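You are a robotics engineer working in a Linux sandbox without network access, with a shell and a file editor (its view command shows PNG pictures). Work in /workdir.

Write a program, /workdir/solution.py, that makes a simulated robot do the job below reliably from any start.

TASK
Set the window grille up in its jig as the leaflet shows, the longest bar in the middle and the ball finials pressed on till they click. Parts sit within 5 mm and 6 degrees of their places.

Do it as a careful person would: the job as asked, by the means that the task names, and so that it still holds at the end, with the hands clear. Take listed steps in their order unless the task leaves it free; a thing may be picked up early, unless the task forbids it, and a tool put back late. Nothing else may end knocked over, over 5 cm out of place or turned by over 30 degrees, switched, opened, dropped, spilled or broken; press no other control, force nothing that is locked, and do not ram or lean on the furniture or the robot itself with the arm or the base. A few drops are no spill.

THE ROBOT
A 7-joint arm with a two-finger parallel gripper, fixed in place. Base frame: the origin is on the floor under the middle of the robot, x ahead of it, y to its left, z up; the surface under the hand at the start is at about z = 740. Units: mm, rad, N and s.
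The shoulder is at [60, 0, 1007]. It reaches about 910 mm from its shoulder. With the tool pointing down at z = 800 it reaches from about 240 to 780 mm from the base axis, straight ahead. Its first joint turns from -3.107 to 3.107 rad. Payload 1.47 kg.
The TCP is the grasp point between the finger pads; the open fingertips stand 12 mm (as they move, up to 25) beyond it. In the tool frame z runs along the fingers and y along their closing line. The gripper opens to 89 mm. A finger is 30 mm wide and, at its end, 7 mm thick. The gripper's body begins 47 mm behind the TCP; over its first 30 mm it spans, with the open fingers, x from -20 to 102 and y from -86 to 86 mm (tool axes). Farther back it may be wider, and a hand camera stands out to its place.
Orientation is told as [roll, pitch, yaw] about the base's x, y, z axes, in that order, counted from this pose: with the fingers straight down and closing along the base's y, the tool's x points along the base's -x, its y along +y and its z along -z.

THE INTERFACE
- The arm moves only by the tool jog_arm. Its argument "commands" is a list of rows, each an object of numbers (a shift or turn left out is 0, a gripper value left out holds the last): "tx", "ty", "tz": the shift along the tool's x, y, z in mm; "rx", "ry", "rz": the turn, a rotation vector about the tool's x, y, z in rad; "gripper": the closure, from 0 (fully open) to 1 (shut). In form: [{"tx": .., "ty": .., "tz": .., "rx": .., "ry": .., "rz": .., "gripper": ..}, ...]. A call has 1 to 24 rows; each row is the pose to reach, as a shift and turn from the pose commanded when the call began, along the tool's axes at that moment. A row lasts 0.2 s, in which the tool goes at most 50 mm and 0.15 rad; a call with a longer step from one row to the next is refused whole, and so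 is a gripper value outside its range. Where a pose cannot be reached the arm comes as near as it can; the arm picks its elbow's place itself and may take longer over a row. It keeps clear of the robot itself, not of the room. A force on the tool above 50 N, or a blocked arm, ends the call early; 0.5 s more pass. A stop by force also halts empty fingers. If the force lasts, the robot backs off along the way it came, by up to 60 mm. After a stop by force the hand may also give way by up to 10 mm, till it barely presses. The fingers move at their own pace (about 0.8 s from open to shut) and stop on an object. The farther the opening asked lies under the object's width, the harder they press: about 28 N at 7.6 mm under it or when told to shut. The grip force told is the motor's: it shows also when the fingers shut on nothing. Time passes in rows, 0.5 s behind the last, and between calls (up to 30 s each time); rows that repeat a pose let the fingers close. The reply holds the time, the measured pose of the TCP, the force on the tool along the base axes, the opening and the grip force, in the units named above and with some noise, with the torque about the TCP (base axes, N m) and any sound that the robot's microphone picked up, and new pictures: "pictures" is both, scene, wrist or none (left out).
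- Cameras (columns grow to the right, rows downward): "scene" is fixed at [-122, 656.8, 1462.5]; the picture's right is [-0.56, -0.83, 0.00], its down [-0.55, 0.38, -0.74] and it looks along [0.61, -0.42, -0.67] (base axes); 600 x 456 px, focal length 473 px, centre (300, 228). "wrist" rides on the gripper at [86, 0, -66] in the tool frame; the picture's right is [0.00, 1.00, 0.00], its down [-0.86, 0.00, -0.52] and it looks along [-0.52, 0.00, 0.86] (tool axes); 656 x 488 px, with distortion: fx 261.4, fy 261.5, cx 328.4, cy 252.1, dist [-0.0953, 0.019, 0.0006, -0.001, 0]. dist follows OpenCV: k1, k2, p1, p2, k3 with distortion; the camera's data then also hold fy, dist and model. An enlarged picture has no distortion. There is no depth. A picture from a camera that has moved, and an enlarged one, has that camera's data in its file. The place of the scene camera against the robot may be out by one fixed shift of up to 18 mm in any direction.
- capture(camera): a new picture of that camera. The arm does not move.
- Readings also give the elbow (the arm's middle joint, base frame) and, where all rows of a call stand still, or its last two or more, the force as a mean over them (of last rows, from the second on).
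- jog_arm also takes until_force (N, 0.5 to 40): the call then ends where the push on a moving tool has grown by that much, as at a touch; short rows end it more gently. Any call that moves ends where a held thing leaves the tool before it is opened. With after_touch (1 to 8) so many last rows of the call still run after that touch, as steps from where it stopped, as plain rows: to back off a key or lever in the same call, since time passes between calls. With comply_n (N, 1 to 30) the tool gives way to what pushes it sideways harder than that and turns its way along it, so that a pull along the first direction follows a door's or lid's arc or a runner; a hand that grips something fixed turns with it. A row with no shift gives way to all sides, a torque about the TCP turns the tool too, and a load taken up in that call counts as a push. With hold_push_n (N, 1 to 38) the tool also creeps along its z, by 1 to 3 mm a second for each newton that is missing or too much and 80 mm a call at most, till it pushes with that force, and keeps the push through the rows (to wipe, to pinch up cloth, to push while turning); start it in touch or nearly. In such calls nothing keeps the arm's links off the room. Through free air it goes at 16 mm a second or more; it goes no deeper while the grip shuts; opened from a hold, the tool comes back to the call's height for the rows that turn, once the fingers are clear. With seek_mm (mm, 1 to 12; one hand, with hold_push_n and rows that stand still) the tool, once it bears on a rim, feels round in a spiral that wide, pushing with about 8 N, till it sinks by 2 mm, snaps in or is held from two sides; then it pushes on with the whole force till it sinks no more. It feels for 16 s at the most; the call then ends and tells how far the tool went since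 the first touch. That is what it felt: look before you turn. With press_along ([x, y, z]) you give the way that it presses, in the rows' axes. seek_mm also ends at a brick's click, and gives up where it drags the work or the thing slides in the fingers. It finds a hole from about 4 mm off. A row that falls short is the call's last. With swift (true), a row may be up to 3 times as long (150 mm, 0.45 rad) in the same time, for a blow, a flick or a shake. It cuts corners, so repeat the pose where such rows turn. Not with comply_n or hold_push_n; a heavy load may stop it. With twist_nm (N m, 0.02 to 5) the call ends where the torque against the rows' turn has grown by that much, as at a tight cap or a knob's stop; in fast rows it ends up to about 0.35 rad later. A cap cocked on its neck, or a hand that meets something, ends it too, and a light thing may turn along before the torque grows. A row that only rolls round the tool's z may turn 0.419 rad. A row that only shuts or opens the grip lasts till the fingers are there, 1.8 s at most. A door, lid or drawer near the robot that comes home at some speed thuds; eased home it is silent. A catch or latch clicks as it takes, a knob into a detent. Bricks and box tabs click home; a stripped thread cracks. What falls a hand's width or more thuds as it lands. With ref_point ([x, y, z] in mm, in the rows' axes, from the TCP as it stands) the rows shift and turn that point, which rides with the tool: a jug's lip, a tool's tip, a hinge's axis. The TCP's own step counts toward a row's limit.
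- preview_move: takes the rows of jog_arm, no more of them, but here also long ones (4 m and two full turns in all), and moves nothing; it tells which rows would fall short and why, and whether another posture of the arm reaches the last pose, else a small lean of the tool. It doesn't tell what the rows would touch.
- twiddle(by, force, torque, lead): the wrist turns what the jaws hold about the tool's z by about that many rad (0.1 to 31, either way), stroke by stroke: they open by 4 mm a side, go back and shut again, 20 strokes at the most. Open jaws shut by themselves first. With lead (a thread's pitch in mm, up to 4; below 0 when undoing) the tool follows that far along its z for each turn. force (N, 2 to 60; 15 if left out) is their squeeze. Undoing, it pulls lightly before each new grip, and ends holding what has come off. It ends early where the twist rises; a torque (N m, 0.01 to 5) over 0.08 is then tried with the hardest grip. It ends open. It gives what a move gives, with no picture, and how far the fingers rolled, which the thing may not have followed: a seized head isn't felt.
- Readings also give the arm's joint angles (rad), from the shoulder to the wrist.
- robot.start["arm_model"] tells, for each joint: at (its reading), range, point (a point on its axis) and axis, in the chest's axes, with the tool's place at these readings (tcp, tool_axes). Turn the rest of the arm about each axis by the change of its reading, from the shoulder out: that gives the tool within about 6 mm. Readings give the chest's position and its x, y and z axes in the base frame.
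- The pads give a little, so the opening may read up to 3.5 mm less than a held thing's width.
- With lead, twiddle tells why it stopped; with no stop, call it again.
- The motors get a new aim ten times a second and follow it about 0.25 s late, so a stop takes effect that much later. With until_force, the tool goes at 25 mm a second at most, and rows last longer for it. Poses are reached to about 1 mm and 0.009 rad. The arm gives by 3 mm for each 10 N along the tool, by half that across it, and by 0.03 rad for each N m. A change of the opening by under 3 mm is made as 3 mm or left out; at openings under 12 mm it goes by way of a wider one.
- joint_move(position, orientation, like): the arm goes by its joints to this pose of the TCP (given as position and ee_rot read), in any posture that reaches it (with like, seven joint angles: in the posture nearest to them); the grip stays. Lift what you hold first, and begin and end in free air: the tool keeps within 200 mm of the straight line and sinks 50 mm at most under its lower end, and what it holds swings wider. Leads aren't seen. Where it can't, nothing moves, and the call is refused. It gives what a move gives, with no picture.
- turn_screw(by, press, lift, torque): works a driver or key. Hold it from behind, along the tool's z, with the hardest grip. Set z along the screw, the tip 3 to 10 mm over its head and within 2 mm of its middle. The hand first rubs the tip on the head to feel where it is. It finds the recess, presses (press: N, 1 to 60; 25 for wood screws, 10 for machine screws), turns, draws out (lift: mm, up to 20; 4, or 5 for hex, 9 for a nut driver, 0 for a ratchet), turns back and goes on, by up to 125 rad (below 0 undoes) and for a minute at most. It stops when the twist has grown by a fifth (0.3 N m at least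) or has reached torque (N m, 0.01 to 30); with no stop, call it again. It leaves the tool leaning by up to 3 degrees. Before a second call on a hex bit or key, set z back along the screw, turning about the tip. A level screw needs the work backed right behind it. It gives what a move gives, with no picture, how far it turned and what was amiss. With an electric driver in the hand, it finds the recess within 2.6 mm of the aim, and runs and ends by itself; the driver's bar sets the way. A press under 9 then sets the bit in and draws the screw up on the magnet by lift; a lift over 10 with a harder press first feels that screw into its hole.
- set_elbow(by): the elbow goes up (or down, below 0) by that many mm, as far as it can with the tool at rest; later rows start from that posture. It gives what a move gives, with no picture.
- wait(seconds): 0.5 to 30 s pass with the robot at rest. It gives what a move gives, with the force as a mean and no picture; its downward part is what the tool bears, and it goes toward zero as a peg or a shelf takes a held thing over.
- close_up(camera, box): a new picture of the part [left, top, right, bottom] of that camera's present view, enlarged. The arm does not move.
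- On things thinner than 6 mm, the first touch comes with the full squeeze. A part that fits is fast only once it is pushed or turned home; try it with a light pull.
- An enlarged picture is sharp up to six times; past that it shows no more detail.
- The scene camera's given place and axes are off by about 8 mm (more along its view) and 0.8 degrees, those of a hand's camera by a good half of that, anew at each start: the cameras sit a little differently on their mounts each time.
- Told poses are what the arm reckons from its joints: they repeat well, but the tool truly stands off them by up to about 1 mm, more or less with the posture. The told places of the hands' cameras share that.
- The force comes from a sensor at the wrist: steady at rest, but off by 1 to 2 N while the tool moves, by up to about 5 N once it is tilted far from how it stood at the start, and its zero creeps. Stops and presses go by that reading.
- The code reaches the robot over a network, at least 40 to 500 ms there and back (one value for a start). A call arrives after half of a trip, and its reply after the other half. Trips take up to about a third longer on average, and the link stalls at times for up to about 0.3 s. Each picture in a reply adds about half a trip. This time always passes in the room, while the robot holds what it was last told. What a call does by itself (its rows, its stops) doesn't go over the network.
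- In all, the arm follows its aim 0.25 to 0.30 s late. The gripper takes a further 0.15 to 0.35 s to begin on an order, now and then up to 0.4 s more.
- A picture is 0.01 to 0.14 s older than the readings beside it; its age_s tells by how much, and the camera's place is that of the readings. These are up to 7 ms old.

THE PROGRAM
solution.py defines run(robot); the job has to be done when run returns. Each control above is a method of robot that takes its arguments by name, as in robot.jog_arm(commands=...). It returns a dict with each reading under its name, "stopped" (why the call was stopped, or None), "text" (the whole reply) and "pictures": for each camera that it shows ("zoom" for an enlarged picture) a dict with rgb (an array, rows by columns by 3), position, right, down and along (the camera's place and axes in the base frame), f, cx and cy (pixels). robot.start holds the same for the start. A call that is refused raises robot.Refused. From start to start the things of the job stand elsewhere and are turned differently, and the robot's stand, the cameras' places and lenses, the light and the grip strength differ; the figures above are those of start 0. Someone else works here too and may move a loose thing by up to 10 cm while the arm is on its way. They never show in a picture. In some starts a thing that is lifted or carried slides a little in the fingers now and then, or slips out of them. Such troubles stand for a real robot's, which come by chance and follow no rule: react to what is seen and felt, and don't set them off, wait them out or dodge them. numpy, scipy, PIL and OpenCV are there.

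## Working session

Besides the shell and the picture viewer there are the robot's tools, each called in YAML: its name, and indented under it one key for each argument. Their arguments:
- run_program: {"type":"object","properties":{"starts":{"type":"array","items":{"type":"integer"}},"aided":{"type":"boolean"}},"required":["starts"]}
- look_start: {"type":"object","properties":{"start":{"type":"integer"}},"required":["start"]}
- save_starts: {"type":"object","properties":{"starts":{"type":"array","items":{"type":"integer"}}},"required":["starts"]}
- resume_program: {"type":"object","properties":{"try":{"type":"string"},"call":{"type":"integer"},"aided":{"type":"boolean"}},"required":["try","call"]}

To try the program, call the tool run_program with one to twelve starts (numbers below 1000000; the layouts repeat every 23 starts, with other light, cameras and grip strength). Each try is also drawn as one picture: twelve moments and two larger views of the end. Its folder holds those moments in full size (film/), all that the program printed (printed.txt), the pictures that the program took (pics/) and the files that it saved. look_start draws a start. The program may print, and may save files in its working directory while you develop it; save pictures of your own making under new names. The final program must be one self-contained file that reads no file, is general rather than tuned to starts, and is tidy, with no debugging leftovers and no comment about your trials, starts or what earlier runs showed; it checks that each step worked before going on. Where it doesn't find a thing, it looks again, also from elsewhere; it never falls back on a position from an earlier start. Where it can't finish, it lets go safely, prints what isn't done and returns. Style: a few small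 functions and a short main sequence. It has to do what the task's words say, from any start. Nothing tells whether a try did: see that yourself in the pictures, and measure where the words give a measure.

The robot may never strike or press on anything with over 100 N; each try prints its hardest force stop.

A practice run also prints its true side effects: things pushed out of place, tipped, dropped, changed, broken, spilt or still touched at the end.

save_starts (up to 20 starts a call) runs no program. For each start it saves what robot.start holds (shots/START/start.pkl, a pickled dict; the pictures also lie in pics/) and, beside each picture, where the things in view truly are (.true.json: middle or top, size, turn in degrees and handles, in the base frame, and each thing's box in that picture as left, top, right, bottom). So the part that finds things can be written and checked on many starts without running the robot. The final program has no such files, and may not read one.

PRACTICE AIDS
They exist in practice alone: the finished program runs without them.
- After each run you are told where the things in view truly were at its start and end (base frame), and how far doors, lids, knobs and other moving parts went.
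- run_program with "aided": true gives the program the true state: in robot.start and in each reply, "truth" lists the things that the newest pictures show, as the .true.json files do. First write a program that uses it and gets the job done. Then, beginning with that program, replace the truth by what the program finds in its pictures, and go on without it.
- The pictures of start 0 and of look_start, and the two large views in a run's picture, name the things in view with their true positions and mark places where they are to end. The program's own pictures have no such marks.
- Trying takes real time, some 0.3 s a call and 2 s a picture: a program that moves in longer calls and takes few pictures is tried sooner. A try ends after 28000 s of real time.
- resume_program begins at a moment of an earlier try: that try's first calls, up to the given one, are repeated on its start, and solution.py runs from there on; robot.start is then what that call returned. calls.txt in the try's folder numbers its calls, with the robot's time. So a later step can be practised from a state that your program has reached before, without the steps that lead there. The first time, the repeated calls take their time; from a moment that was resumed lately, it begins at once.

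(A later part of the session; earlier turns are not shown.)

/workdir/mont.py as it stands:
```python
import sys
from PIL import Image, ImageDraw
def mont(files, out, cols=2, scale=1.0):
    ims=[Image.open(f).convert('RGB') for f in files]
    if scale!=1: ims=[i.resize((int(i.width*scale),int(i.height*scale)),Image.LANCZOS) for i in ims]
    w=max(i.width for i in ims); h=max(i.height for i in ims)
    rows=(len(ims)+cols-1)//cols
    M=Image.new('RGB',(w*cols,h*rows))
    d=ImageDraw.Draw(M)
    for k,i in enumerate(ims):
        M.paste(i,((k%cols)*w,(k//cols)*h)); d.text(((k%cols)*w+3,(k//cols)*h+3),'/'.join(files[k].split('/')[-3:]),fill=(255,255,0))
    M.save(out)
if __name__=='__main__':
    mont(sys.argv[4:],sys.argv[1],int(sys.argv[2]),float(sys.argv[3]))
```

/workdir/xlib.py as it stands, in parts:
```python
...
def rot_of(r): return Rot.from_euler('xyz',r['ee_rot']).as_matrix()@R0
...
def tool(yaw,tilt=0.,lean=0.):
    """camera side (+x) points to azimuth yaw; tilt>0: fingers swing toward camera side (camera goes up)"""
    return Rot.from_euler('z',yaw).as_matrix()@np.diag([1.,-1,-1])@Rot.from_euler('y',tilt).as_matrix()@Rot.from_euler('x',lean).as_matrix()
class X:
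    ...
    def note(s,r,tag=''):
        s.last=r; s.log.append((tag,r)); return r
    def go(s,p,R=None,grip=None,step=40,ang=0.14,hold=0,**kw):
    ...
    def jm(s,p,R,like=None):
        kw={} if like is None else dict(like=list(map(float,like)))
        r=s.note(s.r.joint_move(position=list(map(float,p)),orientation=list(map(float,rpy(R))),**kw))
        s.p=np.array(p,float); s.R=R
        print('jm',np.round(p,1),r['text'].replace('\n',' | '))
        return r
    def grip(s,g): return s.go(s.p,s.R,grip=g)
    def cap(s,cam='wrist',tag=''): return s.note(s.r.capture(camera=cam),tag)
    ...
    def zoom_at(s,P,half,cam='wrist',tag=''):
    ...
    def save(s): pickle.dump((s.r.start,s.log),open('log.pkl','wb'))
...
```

View /workdir/v/a.png

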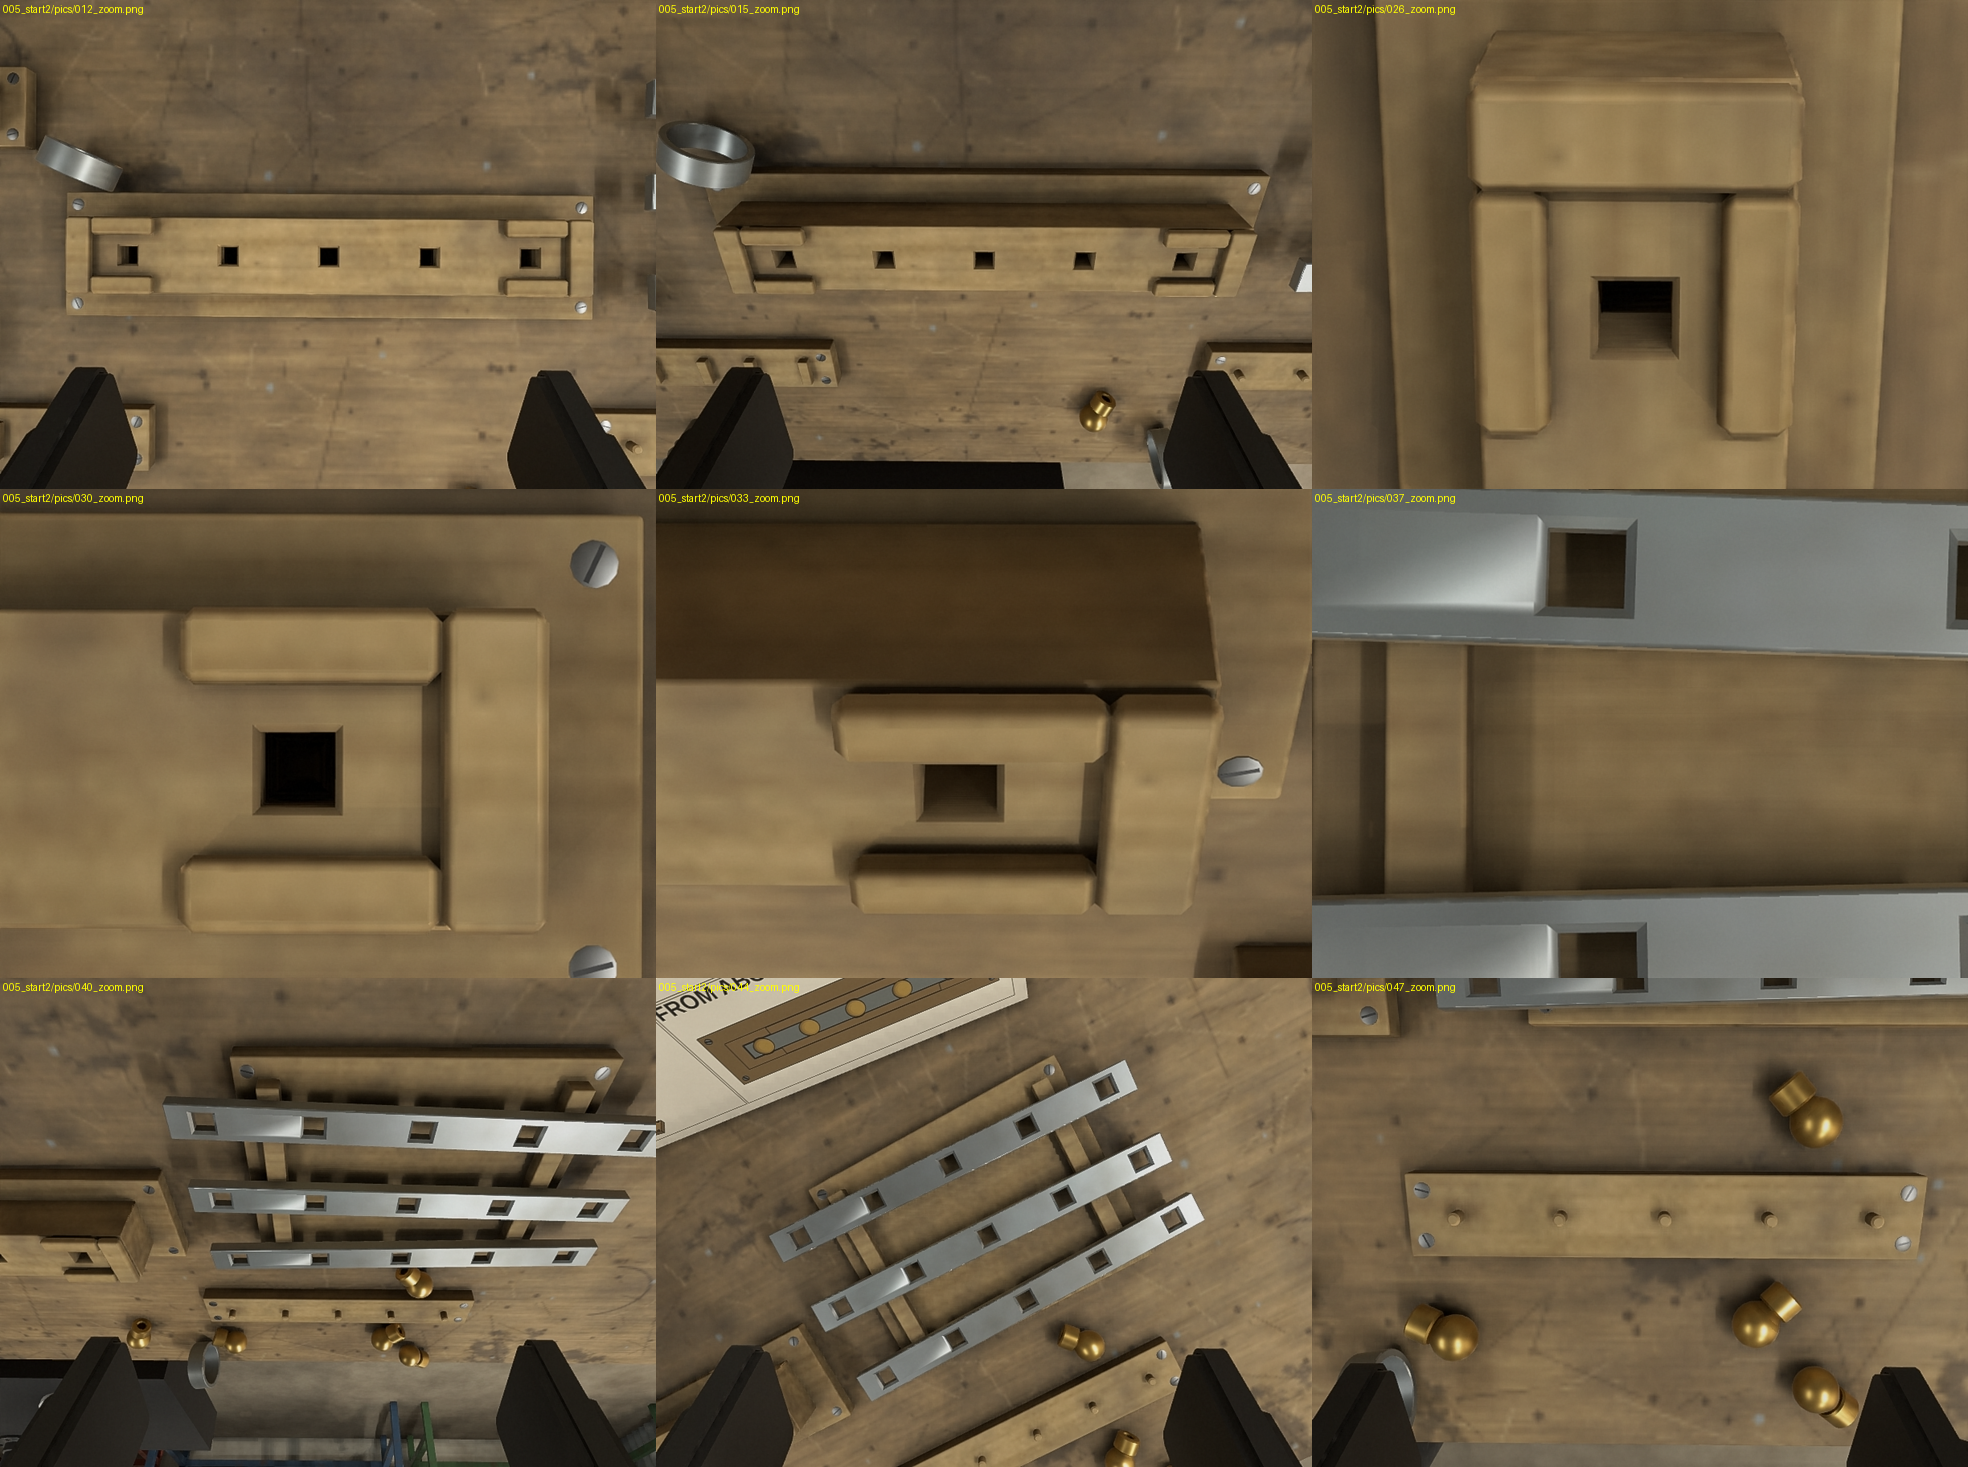

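View /workdir/v/b.png

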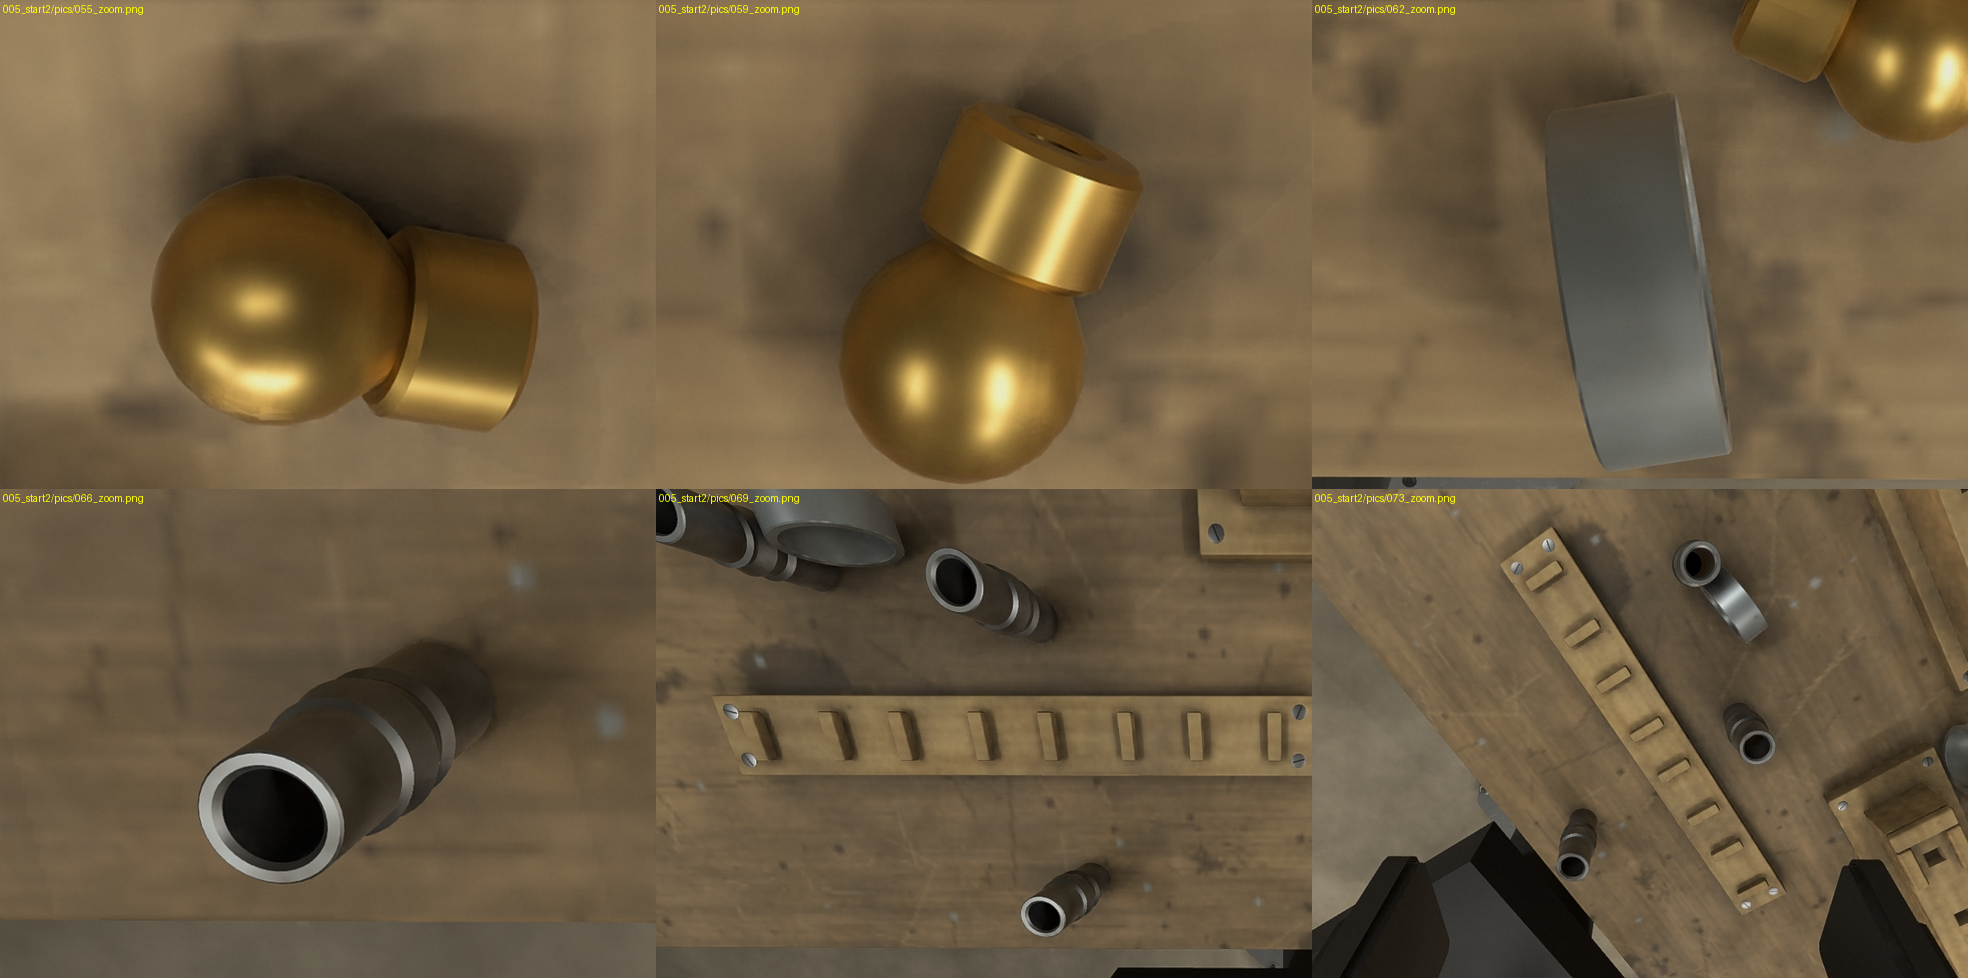

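```bash
cd /workdir; cat > ba.py <<'EOF'
import pickle,numpy as np,cv2,sys
from xlib import *
from scipy.optimize import least_squares
def load(run):
    st,log=pickle.load(open(f'runs/{run}/log.pkl','rb'))
    V=[];L=st
    for tag,r in log:
        if 'position' in r: L=r
        for c,k in r['pictures'].items():
            if c=='scene' or (c=='zoom' and k['rgb'].shape[1]!=656): continue
            A=np.array([k['right'],k['down'],k['along']]).T
            V.append(dict(k=k,c=c,p=np.array(L['position']),R=rot_of(L),A=A,C=np.array(k['position']),q=L['joint angles'],keys=list(r.keys())))
    return V
def norm(v,uv):
    k=v['k']; K=np.array([[k['f'],0,k['cx']],[0,k.get('fy',k['f']),k['cy']],[0,0,1]])
    return cv2.undistortPointsIter(np.array(uv,float).reshape(-1,1,2)+0.5,K,np.array(k.get('dist',[0]*5),float),None,None,(3,30,1e-9)).reshape(-1,2)
def cam(v,x): return v['C']+v['A']@x[:3], v['A']@Rot.from_rotvec(x[3:6]).as_matrix()
def onplane(v,x,n,z):
    C,A=cam(v,x); d=np.c_[n,np.ones(len(n))]@A.T
    return C+d*((z-C[2])/d[:,2])[:,None]
def ortho(v,x,z,x0,x1,y0,y1,S):
    C,A=cam(v,x); k=v['k']
    Yg,Xg=np.meshgrid(y1-(np.arange((y1-y0)*S)+.5)/S,x1-(np.arange((x1-x0)*S)+.5)/S)
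    P=(np.stack([Xg,Yg,np.full_like(Xg,z)],-1)-C)@A
    n=P[...,:2]/np.maximum(P[...,2:],1); 
    if 'dist' in k:
        k1,k2,p1,p2,_=k['dist']; a,b=n[...,0],n[...,1]; r2=a*a+b*b; f=1+k1*r2+k2*r2*r2
        n=np.stack([a*f+2*p1*a*b+p2*(r2+2*a*a),b*f+p1*(r2+2*b*b)+2*p2*a*b],-1)
    return cv2.remap(k['rgb'],(n[...,0]*k['f']+k['cx']-.5).astype('f4'),(n[...,1]*k.get('fy',k['f'])+k['cy']-.5).astype('f4'),cv2.INTER_LINEAR)
if __name__=='__main__':
    V=load('005_start2')
    for v in V[:6]: print(v['c'],v['keys'],np.round(v['R'].T@(v['C']-v['p']),2),np.round(v['R'].T@v['A'][:,2],4),v['k']['f'],v['k']['cx'],v['k']['cy'])
    W=[v for v in V if v['c']=='zoom' and v['k']['f']<700]
    sift=cv2.SIFT_create(contrastThreshold=0.008)
    x=np.zeros(7); x[6]=740
    for it in range(2):
      F=[]
      for v in W:
        im=cv2.cvtColor(ortho(v,x,740,200,750,-600,400,1.5),cv2.COLOR_RGB2GRAY)
        m=cv2.erode((im>25).astype('u1'),np.ones((15,15)))
        kp,de=sift.detectAndCompute(im,m); uv=np.array([k.pt for k in kp])
        P=np.c_[750-(uv[:,1]+.5)/1.5,400-(uv[:,0]+.5)/1.5,np.full(len(uv),740.)]
        C,A=cam(v,x); q=(P-C)@A
        F.append((P,de,q[:,:2]/q[:,2:]))
      M=[]
      for i in range(len(W)):
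        for j in range(i):
            mm=[a for a,b in cv2.BFMatcher().knnMatch(F[i][1],F[j][1],k=2) if a.distance<.7*b.distance and np.linalg.norm(F[i][0][a.queryIdx]-F[j][0][a.trainIdx])<(15,2)[it]]
            if len(mm)>5: M.append((i,j,F[i][2][[a.queryIdx for a in mm]],F[j][2][[a.trainIdx for a in mm]]))
      def res(x): return np.concatenate([(onplane(W[i],x,a,x[6])-onplane(W[j],x,b,x[6]))[:,:2].ravel() for i,j,a,b in M])
      s=least_squares(res,x,loss='cauchy',f_scale=0.5,x_scale=[1,1,1,.005,.005,.005,1]); x=s.x
      print(len(s.fun)//2,x,np.median(abs(s.fun)))
    for i,j,a,b in M:
        d=(onplane(W[i],x,a,x[6])-onplane(W[j],x,b,x[6]))[:,:2]; print(i,j,len(a),np.round(np.median(d,0),2),np.round(np.median(abs(d-np.median(d,0))),2))
    np.save('x2.npy',x)
EOF
python3 ba.py
```

```text
wrist ['stopped', 'text', 'taken', 'pictures'] [ 8.602e+01  7.000e-02 -6.581e+01] [-5.163e-01 -5.000e-04  8.564e-01] 261.4 328.4 252.1
zoom ['stopped', 'text', '2.08 times; it has an f, cx and cy of its own', 'pictures'] [ 8.602e+01  7.000e-02 -6.581e+01] [-5.163e-01 -3.000e-04  8.564e-01] 543.9 328.1 246.0
wrist ['stopped', 'text', 'taken', 'pictures'] [ 85.63   0.46 -66.17] [-0.5158 -0.0013  0.8567] 261.4 328.4 252.1
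zoom ['stopped', 'text', '2.08 times; it has an f, cx and cy of its own', 'pictures'] [ 85.63   0.46 -66.27] [-0.5155 -0.0013  0.8568] 543.9 328.1 246.0
wrist ['stopped', 'text', 'taken', 'pictures'] [ 86.11   0.26 -65.86] [-5.179e-01 -7.000e-04  8.554e-01] 261.4 328.4 252.1
zoom ['stopped', 'text', '1.81 times; it has an f, cx and cy of its own', 'pictures'] [ 86.2    0.26 -65.81] [-5.181e-01 -8.000e-04  8.553e-01] 473.3 327.7 245.9
8944 [ 1.34277232e+00 -3.50960872e+00  2.93456207e+00  7.96744140e-03
 -5.00514604e-03 -5.02252473e-03  7.39812352e+02] 0.23790943250270402
8976 [ 1.35332176e+00 -3.48710893e+00  2.95495764e+00  8.04565769e-03
 -5.07252427e-03 -4.89895986e-03  7.39789670e+02] 0.22944429067933925
1 0 435 [ 0.24 -0.23] 0.13
2 0 395 [ 0.12 -0.05] 0.15
2 1 275 [-0.14  0.17] 0.14
3 0 387 [-0.06 -0.15] 0.16
3 1 456 [-0.28  0.04] 0.18
3 2 282 [-0.08 -0.08] 0.16
4 0 378 [-0.12 -0.23] 0.17
4 1 379 [-0.37 -0.03] 0.18
4 2 287 [-0.12 -0.24] 0.15
4 3 453 [-0.08 -0.09] 0.16
5 0 508 [ 0.24 -0.17] 0.17
5 1 377 [-0.02  0.09] 0.17
5 2 486 [ 0.18 -0.13] 0.13
5 3 382 [0.27 0.  ] 0.14
5 4 428 [0.32 0.12] 0.14
6 0 158 [ 0.02 -0.26] 0.16
6 1 139 [-0.29 -0.02] 0.17
6 2 84 [-0.05 -0.07] 0.14
6 3 148 [ 0.02 -0.02] 0.17
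6 4 113 [0.1  0.04] 0.18
6 5 123 [-0.26 -0.08] 0.17
7 0 59 [ 0.18 -0.37] 0.11
7 1 40 [-0.2  -0.12] 0.14
7 2 76 [-0.08 -0.18] 0.14
7 3 38 [-0.19 -0.1 ] 0.13
7 5 19 [-0.3   0.03] 0.12
7 6 136 [-0.26 -0.21] 0.17
8 0 7 [-0.17 -0.4 ] 0.02
8 1 17 [-0.41 -0.14] 0.16
8 3 18 [-0.12  0.03] 0.09
8 4 7 [-0.08  0.27] 0.09
8 6 77 [-0.32  0.04] 0.15
8 7 56 [ 0.05 -0.02] 0.15
9 0 25 [-0.02 -0.15] 0.14
9 1 35 [-0.17  0.1 ] 0.15
9 2 18 [ 0.13 -0.11] 0.16
9 3 34 [0.12 0.33] 0.18
9 4 17 [0.25 0.46] 0.09
9 5 30 [-0.13  0.39] 0.15
9 6 64 [-0.06  0.31] 0.19
9 7 29 [0.37 0.12] 0.14
9 8 201 [0.16 0.24] 0.14
10 0 9 [0.35 0.08] 0.17
10 1 8 [0.46 0.36] 0.2
10 2 8 [0.26 0.2 ] 0.12
10 3 44 [0.37 0.06] 0.11
10 4 33 [0.54 0.18] 0.12
10 5 15 [0.14 0.01] 0.13
11 0 22 [ 0.47 -0.09] 0.13
11 1 17 [ 0.26 -0.05] 0.18
11 2 17 [ 0.25 -0.28] 0.17
11 3 38 [ 0.51 -0.16] 0.14
11 4 66 [ 0.61 -0.19] 0.17
11 5 20 [ 0.04 -0.33] 0.18
11 10 193 [ 0.12 -0.41] 0.15
12 0 144 [0.06 0.03] 0.16
12 1 43 [-0.23  0.26] 0.17
12 2 135 [-0.15  0.1 ] 0.16
12 3 47 [-0.12  0.1 ] 0.18
12 4 91 [-0.12  0.27] 0.16
12 5 193 [-0.26  0.24] 0.18
12 10 47 [-0.33 -0.2 ] 0.19
12 11 110 [-0.4   0.38] 0.18
```

```bash
cd /workdir; cat > meas.py <<'EOF'
from ba import *
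V=load('005_start2'); x=np.load('x2.npy'); Z=[v for v in V if v['c']=='zoom']
def tri(*obs):
    A=np.zeros((3,3)); b=np.zeros(3); L=[]
    for i,u,w in obs:
        C,R=cam(Z[i],x); d=R@np.r_[norm(Z[i],[[u,w]])[0],1]; d/=np.linalg.norm(d); M=np.eye(3)-np.outer(d,d); A+=M; b+=M@C; L.append((M,C))
    P=np.linalg.solve(A,b); return np.round(P,2),round(max(np.linalg.norm(M@(P-C)) for M,C in L),2)
def pl(i,u,w,z): return np.round(onplane(Z[i],x,norm(Z[i],[[u,w]]),z)[0],1)
if __name__=='__main__':
    print('hole chamfer corners')
    print(tri((6,279,357),(7,253,238))); print(tri((6,368,357),(7,253,325),(8,260,333)))
    print(tri((6,368,277),(7,343,325),(8,347,333))); print(tri((6,279,277),(7,343,238)))
    print('screw',tri((7,594,76),(2,581,208),(3,598,188)), tri((7,592,478),(8,584,282)))
    print('base corner',tri((2,593,197),(3,613,176)), tri((7,643,28),(3,613,176)))
    print('cleat',tri((6,168,432),(7,184,122),(8,178,215)))
    print('rail rack screw',tri((10,602,95),(11,393,91)),tri((10,246,93),(11,166,216)))
    print('rack corner',tri((10,622,79),(11,397,77)))
    print('peg board screws',tri((12,109,212),(10,213,325)),tri((12,596,215),(10,467,327),(11,505,376)))
    print('peg top',tri((12,562,243),(11,494,402)),tri((12,457,242),(11,436,430)))
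    print('bearer',tri((10,594,104),(11,388,102)))
    def show(i,z,box,S,name):
        im=ortho(Z[i],x,z,*box,S).copy()
        x0,x1,y0,y1=box; st=10 if S>3 else 20
        for X_ in range(int(np.ceil(x0/st)*st),x1,st):
            r=int((x1-X_)*S); cv2.line(im,(0,r),(5000,r),(0,160,255),1); cv2.putText(im,str(X_),(0,r-1),0,.35,(255,255,0))
        for Y_ in range(int(np.ceil(y0/st)*st),y1,st):
            c=int((y1-Y_)*S); cv2.line(im,(c,0),(c,5000),(0,160,255),1); cv2.putText(im,str(Y_),(c+1,10),0,.35,(255,255,0))
        cv2.imwrite(name,im[...,::-1])
EOF
python3 meas.py
```

```text
hole chamfer corners
(array([ 465.82, -160.24,  783.8 ]), np.float64(0.2))
(array([ 453.58, -160.23,  783.99]), np.float64(0.23))
(array([ 453.71, -172.47,  784.17]), np.float64(0.16))
(array([ 465.78, -172.61,  784.88]), np.float64(0.13))
screw (array([ 491.48, -212.5 ,  751.3 ]), np.float64(0.31)) (array([ 428.12, -212.11,  752.39]), np.float64(0.02))
base corner (array([ 498.5 , -220.89,  749.29]), np.float64(0.19)) (array([ 499.19, -220.05,  750.63]), np.float64(0.26))
cleat (array([ 481.41, -150.75,  787.63]), np.float64(0.34))
rail rack screw (array([ 576.62, -472.55,  751.57]), np.float64(0.24)) (array([ 576.66, -288.17,  751.82]), np.float64(0.22))
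rack corner (array([ 584.08, -479.99,  749.2 ]), np.float64(0.01))
peg board screws (array([ 351.47, -228.05,  751.34]), np.float64(0.37)) (array([ 351.33, -453.45,  751.05]), np.float64(1.99))
peg top (array([ 339.22, -435.78,  756.29]), np.float64(0.16)) (array([ 339.73, -387.61,  756.91]), np.float64(0.45))
bearer (array([ 572.46, -467.02,  754.71]), np.float64(1.55))
```

```bash
cd /workdir; cat > m2.py <<'EOF'
from meas import *
def show(v,z,box,S,name,st=10):
    im=ortho(v,x,z,*box,S).copy(); o=im.copy()
    x0,x1,y0,y1=box
    for X_ in range(int(np.ceil(x0/st)*st),x1,st):
        r=int((x1-X_)*S); cv2.line(im,(0,r),(5000,r),(0,160,255),1); cv2.putText(o,str(X_),(0,r-1),0,.35,(255,255,0))
    for Y_ in range(int(np.ceil(y0/st)*st),y1,st):
        c=int((y1-Y_)*S); cv2.line(im,(c,0),(c,5000),(0,160,255),1); cv2.putText(o,str(Y_),(c+1,10),0,.35,(255,255,0))
    cv2.imwrite(name,cv2.addWeighted(im,.3,o,.7,0)[...,::-1])
if __name__=='__main__':
  show(Z[7],784,(430,490,-205,-135),9,'v/g0.png')
  show(Z[7],790,(430,490,-205,-135),9,'v/g1.png')
  show(Z[9],770,(435,505,-365,-295),9,'v/g2.png')
  show(Z[11],750,(380,620,-520,-240),2.4,'v/g3.png',20)
  show(Z[12],750,(260,420,-470,-210),2.5,'v/g4.png',20)
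  show(Z[19],750,(280,500,60,440),1.7,'v/g5.png',20)
EOF
python3 m2.py; python3 mont.py v/a.png 3 1 v/g[0-5].png
```

```text
(no output)
```

View /workdir/v/a.png

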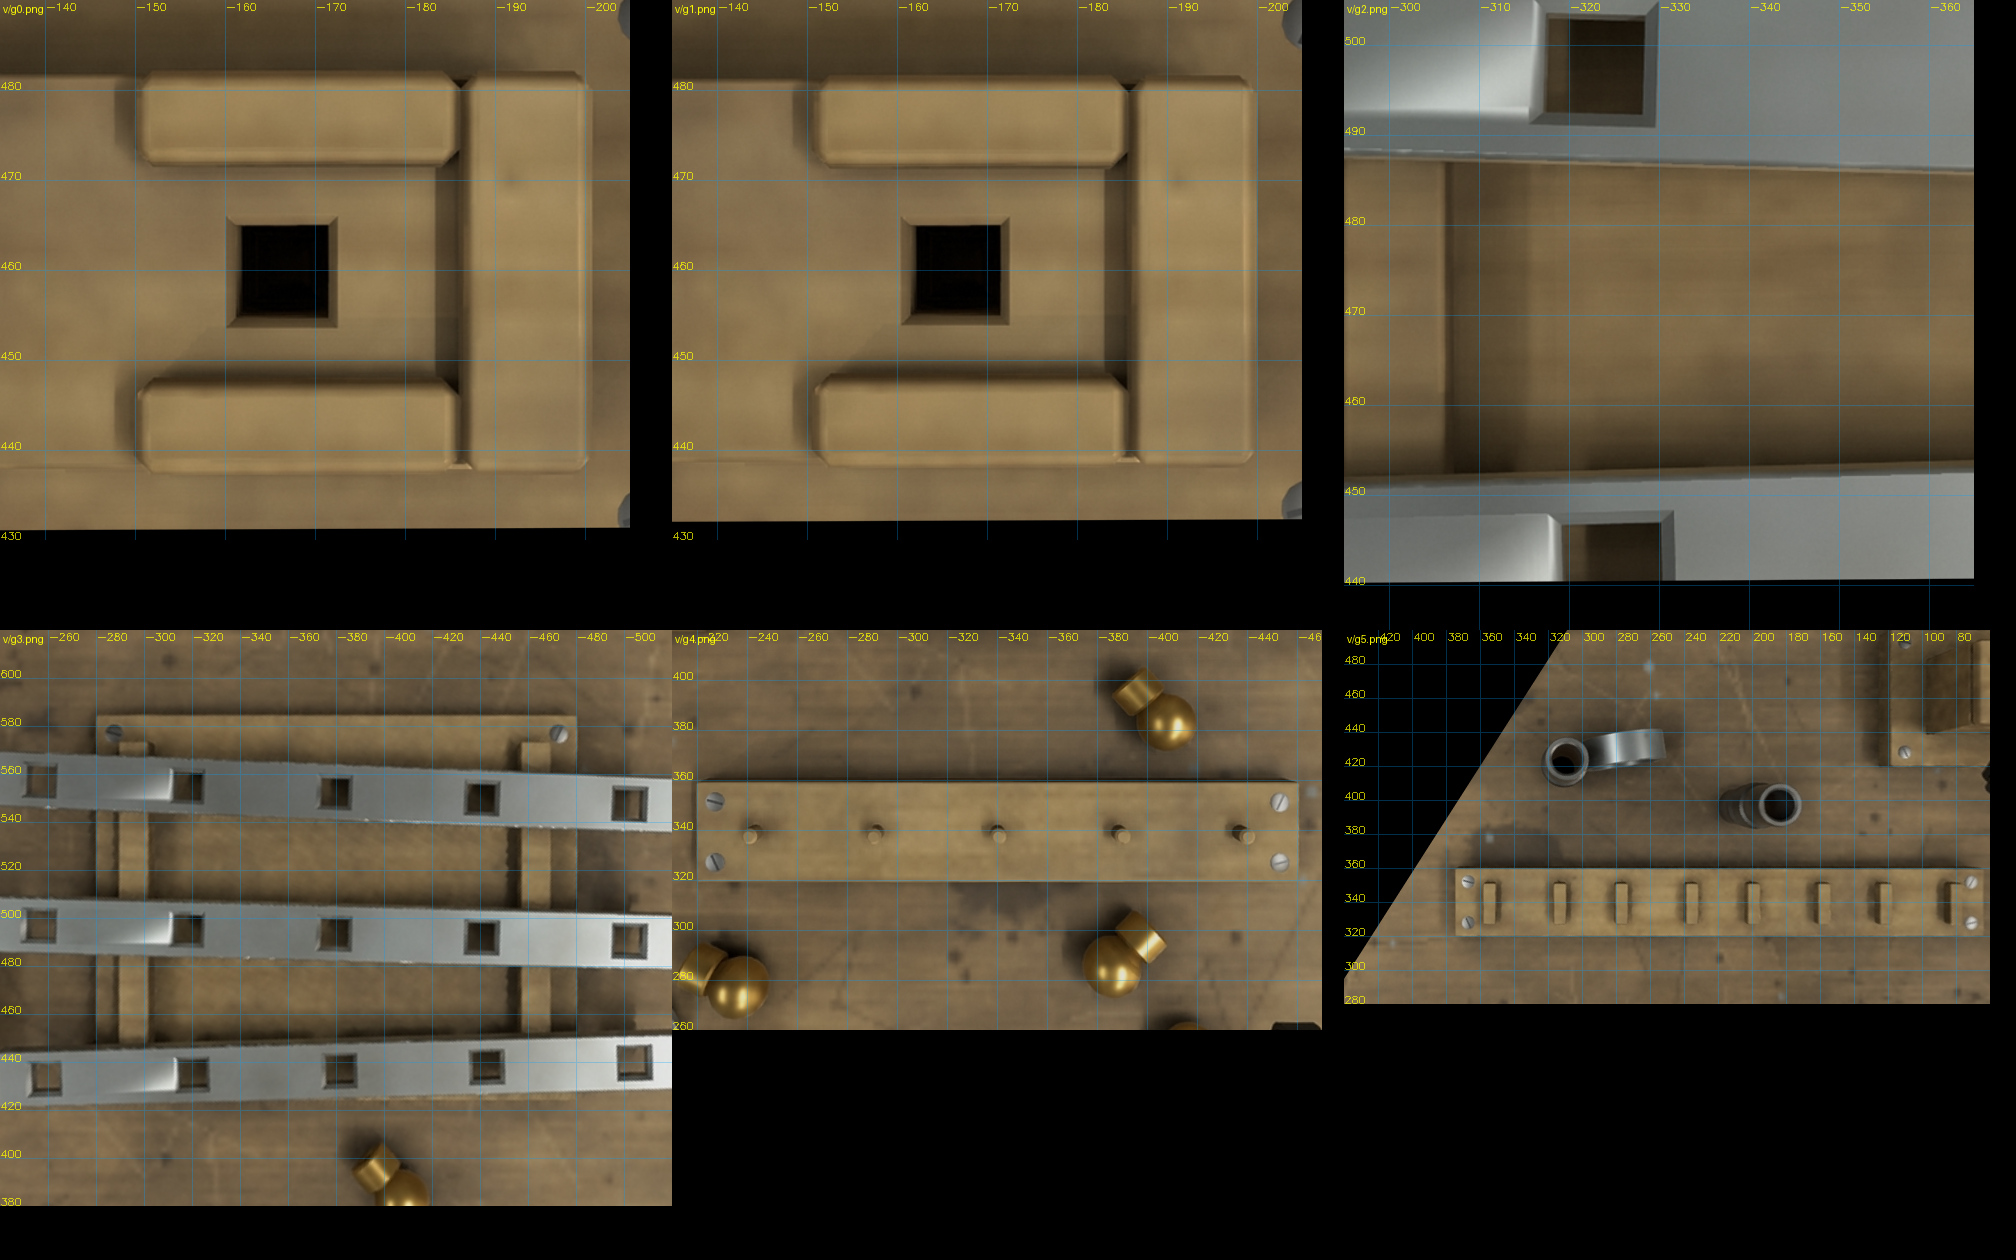

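```bash
cd /workdir; cat > kin.py <<'EOF'
import numpy as np
from scipy.spatial.transform import Rotation as Rot
class Kin:
    def __init__(s,start):
        m=start['arm_model']; o=np.array(start['chest position'])
        s.at=np.array(m['at']); s.lim=np.array(m['range']); s.pt=np.array(m['point'])+o; s.ax=np.array(m['axis']); s.ax/=np.linalg.norm(s.ax,axis=1)[:,None]
        s.tcp=np.array(m['tcp'])+o; s.R=Rot.from_matrix(np.array(m['tool_axes']).T).as_matrix()
        s.K=np.array([np.cross(np.eye(3),a) for a in s.ax]); s.K2=s.K@s.K
        s.lo=s.lim[:,0]+.12; s.hi=s.lim[:,1]-.12; s.hi[3]=2.88; s.lo[3]=0.6
    def fk(s,q):
        n=len(q); R=np.tile(np.eye(3),(n,1,1)); t=np.zeros((n,3)); P=[];A=[];Rs=[]
        for i in range(7):
            p=R@s.pt[i]+t; P.append(p); A.append(R@s.ax[i])
            d=(q[:,i]-s.at[i])[:,None,None]
            R=R@(np.eye(3)+np.sin(d)*s.K[i]+(1-np.cos(d))*s.K2[i]); t=p-R@s.pt[i]
        return R@s.tcp+t,R@s.R,np.stack(P,1),np.stack(A,1)
    def ik(s,p,R,q,it=60,pull=0.15):
        q=np.array(q,float)
        for k in range(it):
            t,Rt,P,A=s.fk(q)
            e=np.c_[(p-t)/300,Rot.from_matrix(R@Rt.transpose(0,2,1)).as_rotvec()]
            J=np.concatenate([np.cross(A,t[:,None]-P)/300,A],2).transpose(0,2,1)
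            Ji=J.transpose(0,2,1)@np.linalg.inv(J@J.transpose(0,2,1)+1e-3*np.eye(6))
            g=np.zeros_like(q); g[:,2]=-q[:,2]; g[:,4]=-.1*q[:,4]
            g+=4*(np.maximum(s.lo+.2-q,0)-np.maximum(q-s.hi+.2,0))
            g*=pull*(k<it-8)
            d=g+(Ji@(e-(J@g[...,None])[...,0])[...,None])[...,0]
            d*=np.minimum(1,.35/np.maximum(abs(d).max(1),1e-9))[:,None]
            q=np.clip(q+d,s.lo,s.hi)
        return q,np.linalg.norm(e,axis=1)*300
    def solve(s,p,R):
        p=np.array(p,float); az=np.arctan2(p[1],p[0]-60); rel=(az-np.arctan2(R[1,1],R[0,1])-np.pi/2+np.pi)%(2*np.pi)-np.pi
        q0=np.array([[az,0,0,2,0,1.1,np.clip(rel,-2.8,2.8)]])
        q,e=s.ik(p[None],R[None],q0); return q[0],e[0]
EOF
cat > t1.py <<'EOF'
from kin import *
from xlib import *
st,log=pickle.load(open('runs/005_start2/log.pkl','rb'))
K=Kin(st)
for tag,r in log[::6]:
    if 'position' in r:
        t,R,P,A=K.fk(np.array([r['joint angles']])); print(np.round(t[0]-r['position'],1),round(Rot.from_matrix(R[0].T@rot_of(r)).magnitude(),4),np.round(P[0,3]-r['elbow'],1), np.round(K.solve(r['position'],rot_of(r))[0],2))
t,R,P,A=K.fk(np.zeros((1,7))); print(t,R,np.round(P[0],1),np.round(A[0],2))
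EOF
python3 t1.py
cat >> xlib.py <<'EOF'
    def to(s,p,R):
        K=Kin(s.r.start); q,e=K.solve(p,R); print('plan',np.round(q,3),round(e,2)); return s.jm(p,R,q)
    def truth(s,name=''):
        r=s.cap('wrist','t')
        for t in r.get('truth',[]):
            if name in t['name']: print('   T',t['name'],t['centre'],t['yaw'],t['tilt'],t['foot_top_z'])
    def wait(s,t=1.0):
        r=s.note(s.r.wait(seconds=t)); print('wait',r['text'].replace('\n',' | ')); return r
def G(w): return float(np.clip(1-w/89,0,1))
EOF
cat > e4.py <<'EOF'
def run(robot):
    x=X(robot)
    x.to([450,-200,1050],tool(np.pi/2))
    # rail at (443,-383) yaw -88 ; +u end
    a=np.radians(92); u=np.array([np.cos(a),np.sin(a),0]); c=np.array([443,-383,766.])
    R=tool(a,-0.3); g=c+u*112; p=g-R[:,2]*12
    x.to(p+[0,0,80],R); x.grip(G(40)); x.wait()
    x.go(p+[0,0,0],step=15); x.grip(1); x.wait()
    x.go(p+[0,0,60],step=8); x.wait(); x.truth('rail'); x.zoom_at(c+[0,0,60],80,'scene')
    x.wait(20); x.truth('rail'); x.zoom_at(c+[0,0,60],80,'scene')
    x.to([400,-100,1000],tool(np.pi/2,-0.3)); x.wait(); x.truth('rail'); x.zoom_at([400,-200,1000],120,'scene')
    x.to(p+[0,0,60],R);x.wait(); x.truth('rail')
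    x.go(p,step=5); x.grip(G(40)); x.go(p+[0,0,80]); x.truth('rail')
    x.save()
EOF
cat kin.py xlib.py e4.py > solution.py
```

```text
[ 0.4  0.4 -0.2] 0.0019 [0.3 0.1 0.5] [-0.01 -0.46 -0.    2.1   0.01  1.5  -1.58]
[[-4.08804298e+01  3.58932617e-01  1.88921910e+03]] [[[-9.99999999e-01 -4.28160927e-05  6.67232537e-06]
  [ 4.28161903e-05 -9.99999999e-01  1.46331371e-05]
  [ 6.67169883e-06  1.46334228e-05  1.00000000e+00]]] [[ 6.0100e+01  3.0000e-01  1.0070e+03]
 [ 6.0100e+01  3.0000e-01  1.0070e+03]
 [ 6.0100e+01  3.0000e-01  1.3000e+03]
 [ 1.1260e+02  3.0000e-01  1.3000e+03]
 [ 3.5100e+01  3.0000e-01  1.6424e+03]
 [ 3.5100e+01  3.0000e-01  1.6424e+03]
 [-4.0900e+01  3.0000e-01  1.7394e+03]] [[ 0.  0.  1.]
 [ 0.  1.  0.]
 [ 0.  0.  1.]
 [-0.  1.  0.]
 [ 0. -0.  1.]
 [ 0.  1.  0.]
 [ 0.  0.  1.]]
```

run_program:
  starts: [2]
  aided: true

```text
start 2: the program ran to its end; ended at 57 s after 25 calls; force stops 0; side effects: none; picture: runs/006_start2/film.png
truly, at the start (base frame, mm): punched rail middle [443.0, -383.0, 766.0], turned -88.0 degrees; punched rail middle [497.0, -381.0, 766.0], turned -92.0 degrees; punched rail middle [552.0, -381.0, 766.0], turned -92.0 degrees; short square bar middle [555.0, 179.0, 844.0], turned -90.0 degrees; medium square bar middle [555.0, 323.0, 857.0], turned -90.0 degrees; long square bar middle [555.0, 371.0, 869.0], turned -90.0 degrees; medium square bar middle [555.0, 275.0, 857.0], turned -90.0 degrees; short square bar middle [555.0, 227.0, 844.0], turned -90.0 degrees; knuckled sleeve middle [396.0, 206.0, 770.0], turned -97.0 degrees; knuckled sleeve middle [419.0, 312.0, 770.0], turned -104.0 degrees; knuckled sleeve middle [258.0, 197.0, 770.0], turned 114.0 degrees; scroll ring middle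 [516.0, 105.0, 763.0], turned -115.0 degrees; scroll ring middle [552.0, 438.0, 763.0], turned 150.0 degrees; scroll ring middle [427.0, 279.0, 763.0], turned 98.0 degrees; scroll ring middle [251.0, -202.0, 763.0], turned -170.0 degrees; ball finial middle [291.0, -143.0, 750.0], turned -92.0 degrees
truly, at the end (base frame, mm): punched rail middle [377.0, -181.0, 744.0], turned 92.0 degrees; punched rail middle [497.0, -381.0, 766.0], turned -92.0 degrees; punched rail middle [552.0, -381.0, 766.0], turned -92.0 degrees; short square bar middle [555.0, 179.0, 844.0], turned -90.0 degrees; medium square bar middle [555.0, 275.0, 857.0], turned -90.0 degrees; short square bar middle [555.0, 227.0, 844.0], turned -90.0 degrees; knuckled sleeve middle [396.0, 206.0, 770.0], turned -97.0 degrees; knuckled sleeve middle [419.0, 312.0, 770.0], turned -104.0 degrees; knuckled sleeve middle [258.0, 197.0, 770.0], turned 114.0 degrees; scroll ring middle [516.0, 105.0, 763.0], turned -115.0 degrees; scroll ring middle [427.0, 279.0, 763.0], turned 98.0 degrees; scroll ring middle [251.0, -202.0, 763.0], turned -170.0 degrees; ball finial middle [291.0, -143.0, 750.0], turned -92.0 degrees; ball finial middle [280.0, -232.0, 750.0], turned -28.0 degrees; ball finial middle [290.0, -390.0, 750.0], turned -158.0 degrees; ball finial middle [390.0, -406.0, 750.0], turned -26.0 degrees
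e: 28.2 | joint angles: [-0.117, -0.452, 0.009, 2.409, -0.319, 1.171, -1.559] | elbow: [-20.2, 10.1, 1293.8] | chest position: [0.1, 0.3, 1007.0] | chest axes: [[1.0, 0.0, 0.0], [0.0, 1.0, 0.0], [0.0, 0.0, 1.0]]
   T punched rail [400.0, -113.0, 885.0] 91.0 96 [750.0, 1019.0]
   T punched rail [497.0, -381.0, 766.0] -92.0 0 [762.0, 770.0]
   T punched rail [552.0, -381.0, 766.0] -92.0 0 [762.0, 770.0]
plan [-0.543  0.104 -0.008  2.38  -0.495  0.543 -1.745] 0.0
jm [ 439.  -267.5  837.5] t: 47.6 | position: [439.4, -223.7, 889.4] | ee_rot: [-0.038, -0.314, -1.562] | force: [-3.3, -2.7, -6.8] | moment: [-0.04, -0.24, 0.08] | opening: 0.0 | gripper_force: 22.8 | joint angles: [-0.361, -0.049, -0.056, 2.372, -0.447, 0.771, -1.674] | elbow: [95.0, -15.9, 1301.9] | chest position: [0.7, -1.1, 1006.9] | chest axes: [[1.0, -0.0004, -0.0005], [0.0004, 1.0, 0.0009], [0.0005, -0.0009, 1.0]] | stopped: the held thing left the tool; the commanded pose is now the measured one
wait t: 49.5 | position: [443.3, -218.5, 893.7] | ee_rot: [-0.024, -0.32, -1.553] | force: [0.2, 0.2, -0.3] | mean force: [0.25, 0.07, -0.3] | moment: [-0.03, 0.04, -0.01] | opening: 0.0 | gripper_force: 23.1 | joint angles: [-0.356, -0.056, -0.049, 2.372, -0.445, 0.766, -1.676] | elbow: [93.1, -15.0, 1302.9] | chest position: [-0.1, 0.1, 1007.0] | chest axes: [[1.0, 0.0, 0.0], [0.0, 1.0, 0.0], [0.0, 0.0, 1.0]]
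   T punched rail [377.0, -181.0, 744.0] 92.0 0 [740.0, 748.0]
   T punched rail [497.0, -381.0, 766.0] -92.0 0 [762.0, 770.0]
   T punched rail [552.0, -381.0, 766.0] -92.0 0 [762.0, 770.0]
go [ 439.  -267.5  777.5] err [ 3.8 47.7 56.4] 0.039 q [-0.365, 0.073, -0.065, 2.419, -0.538, 0.6, -1.574] F [0.3, 0.2, -0.5] M [-0.05, 0.04, -0.02] op 0.0 23.1 t 53.4 None joints allow a turn about the tool's z of: [4.538, -1.396]
go [ 442.8 -219.8  833.9] err [-0.2  0.1 -0.1] 0.0 q [-0.365, 0.073, -0.065, 2.419, -0.536, 0.6, -1.574] F [0.3, 0.1, -0.4] M [-0.04, 0.04, -0.01] op 40.1 0.0 t 55.1 None mean force: [0.25, 0.19, -0.41]|joints allow a turn about the tool's z of: [4.538, -1.396]
go [ 439.  -267.5  857.5] err [-0.4 -0.5  0. ] 0.0022 q [-0.422, 0.068, -0.108, 2.351, -0.48, 0.63, -1.737] F [0.1, 0.2, -0.3] M [-0.05, 0.01, -0.01] op 40.1 0.0 t 56.4 None joints allow a turn about the tool's z of: [4.712, -1.222]
   T punched rail [377.0, -181.0, 744.0] 92.0 0 [740.0, 748.0]
   T punched rail [497.0, -381.0, 766.0] -92.0 0 [762.0, 770.0]
   T punched rail [552.0, -381.0, 766.0] -92.0 0 [762.0, 770.0]
```

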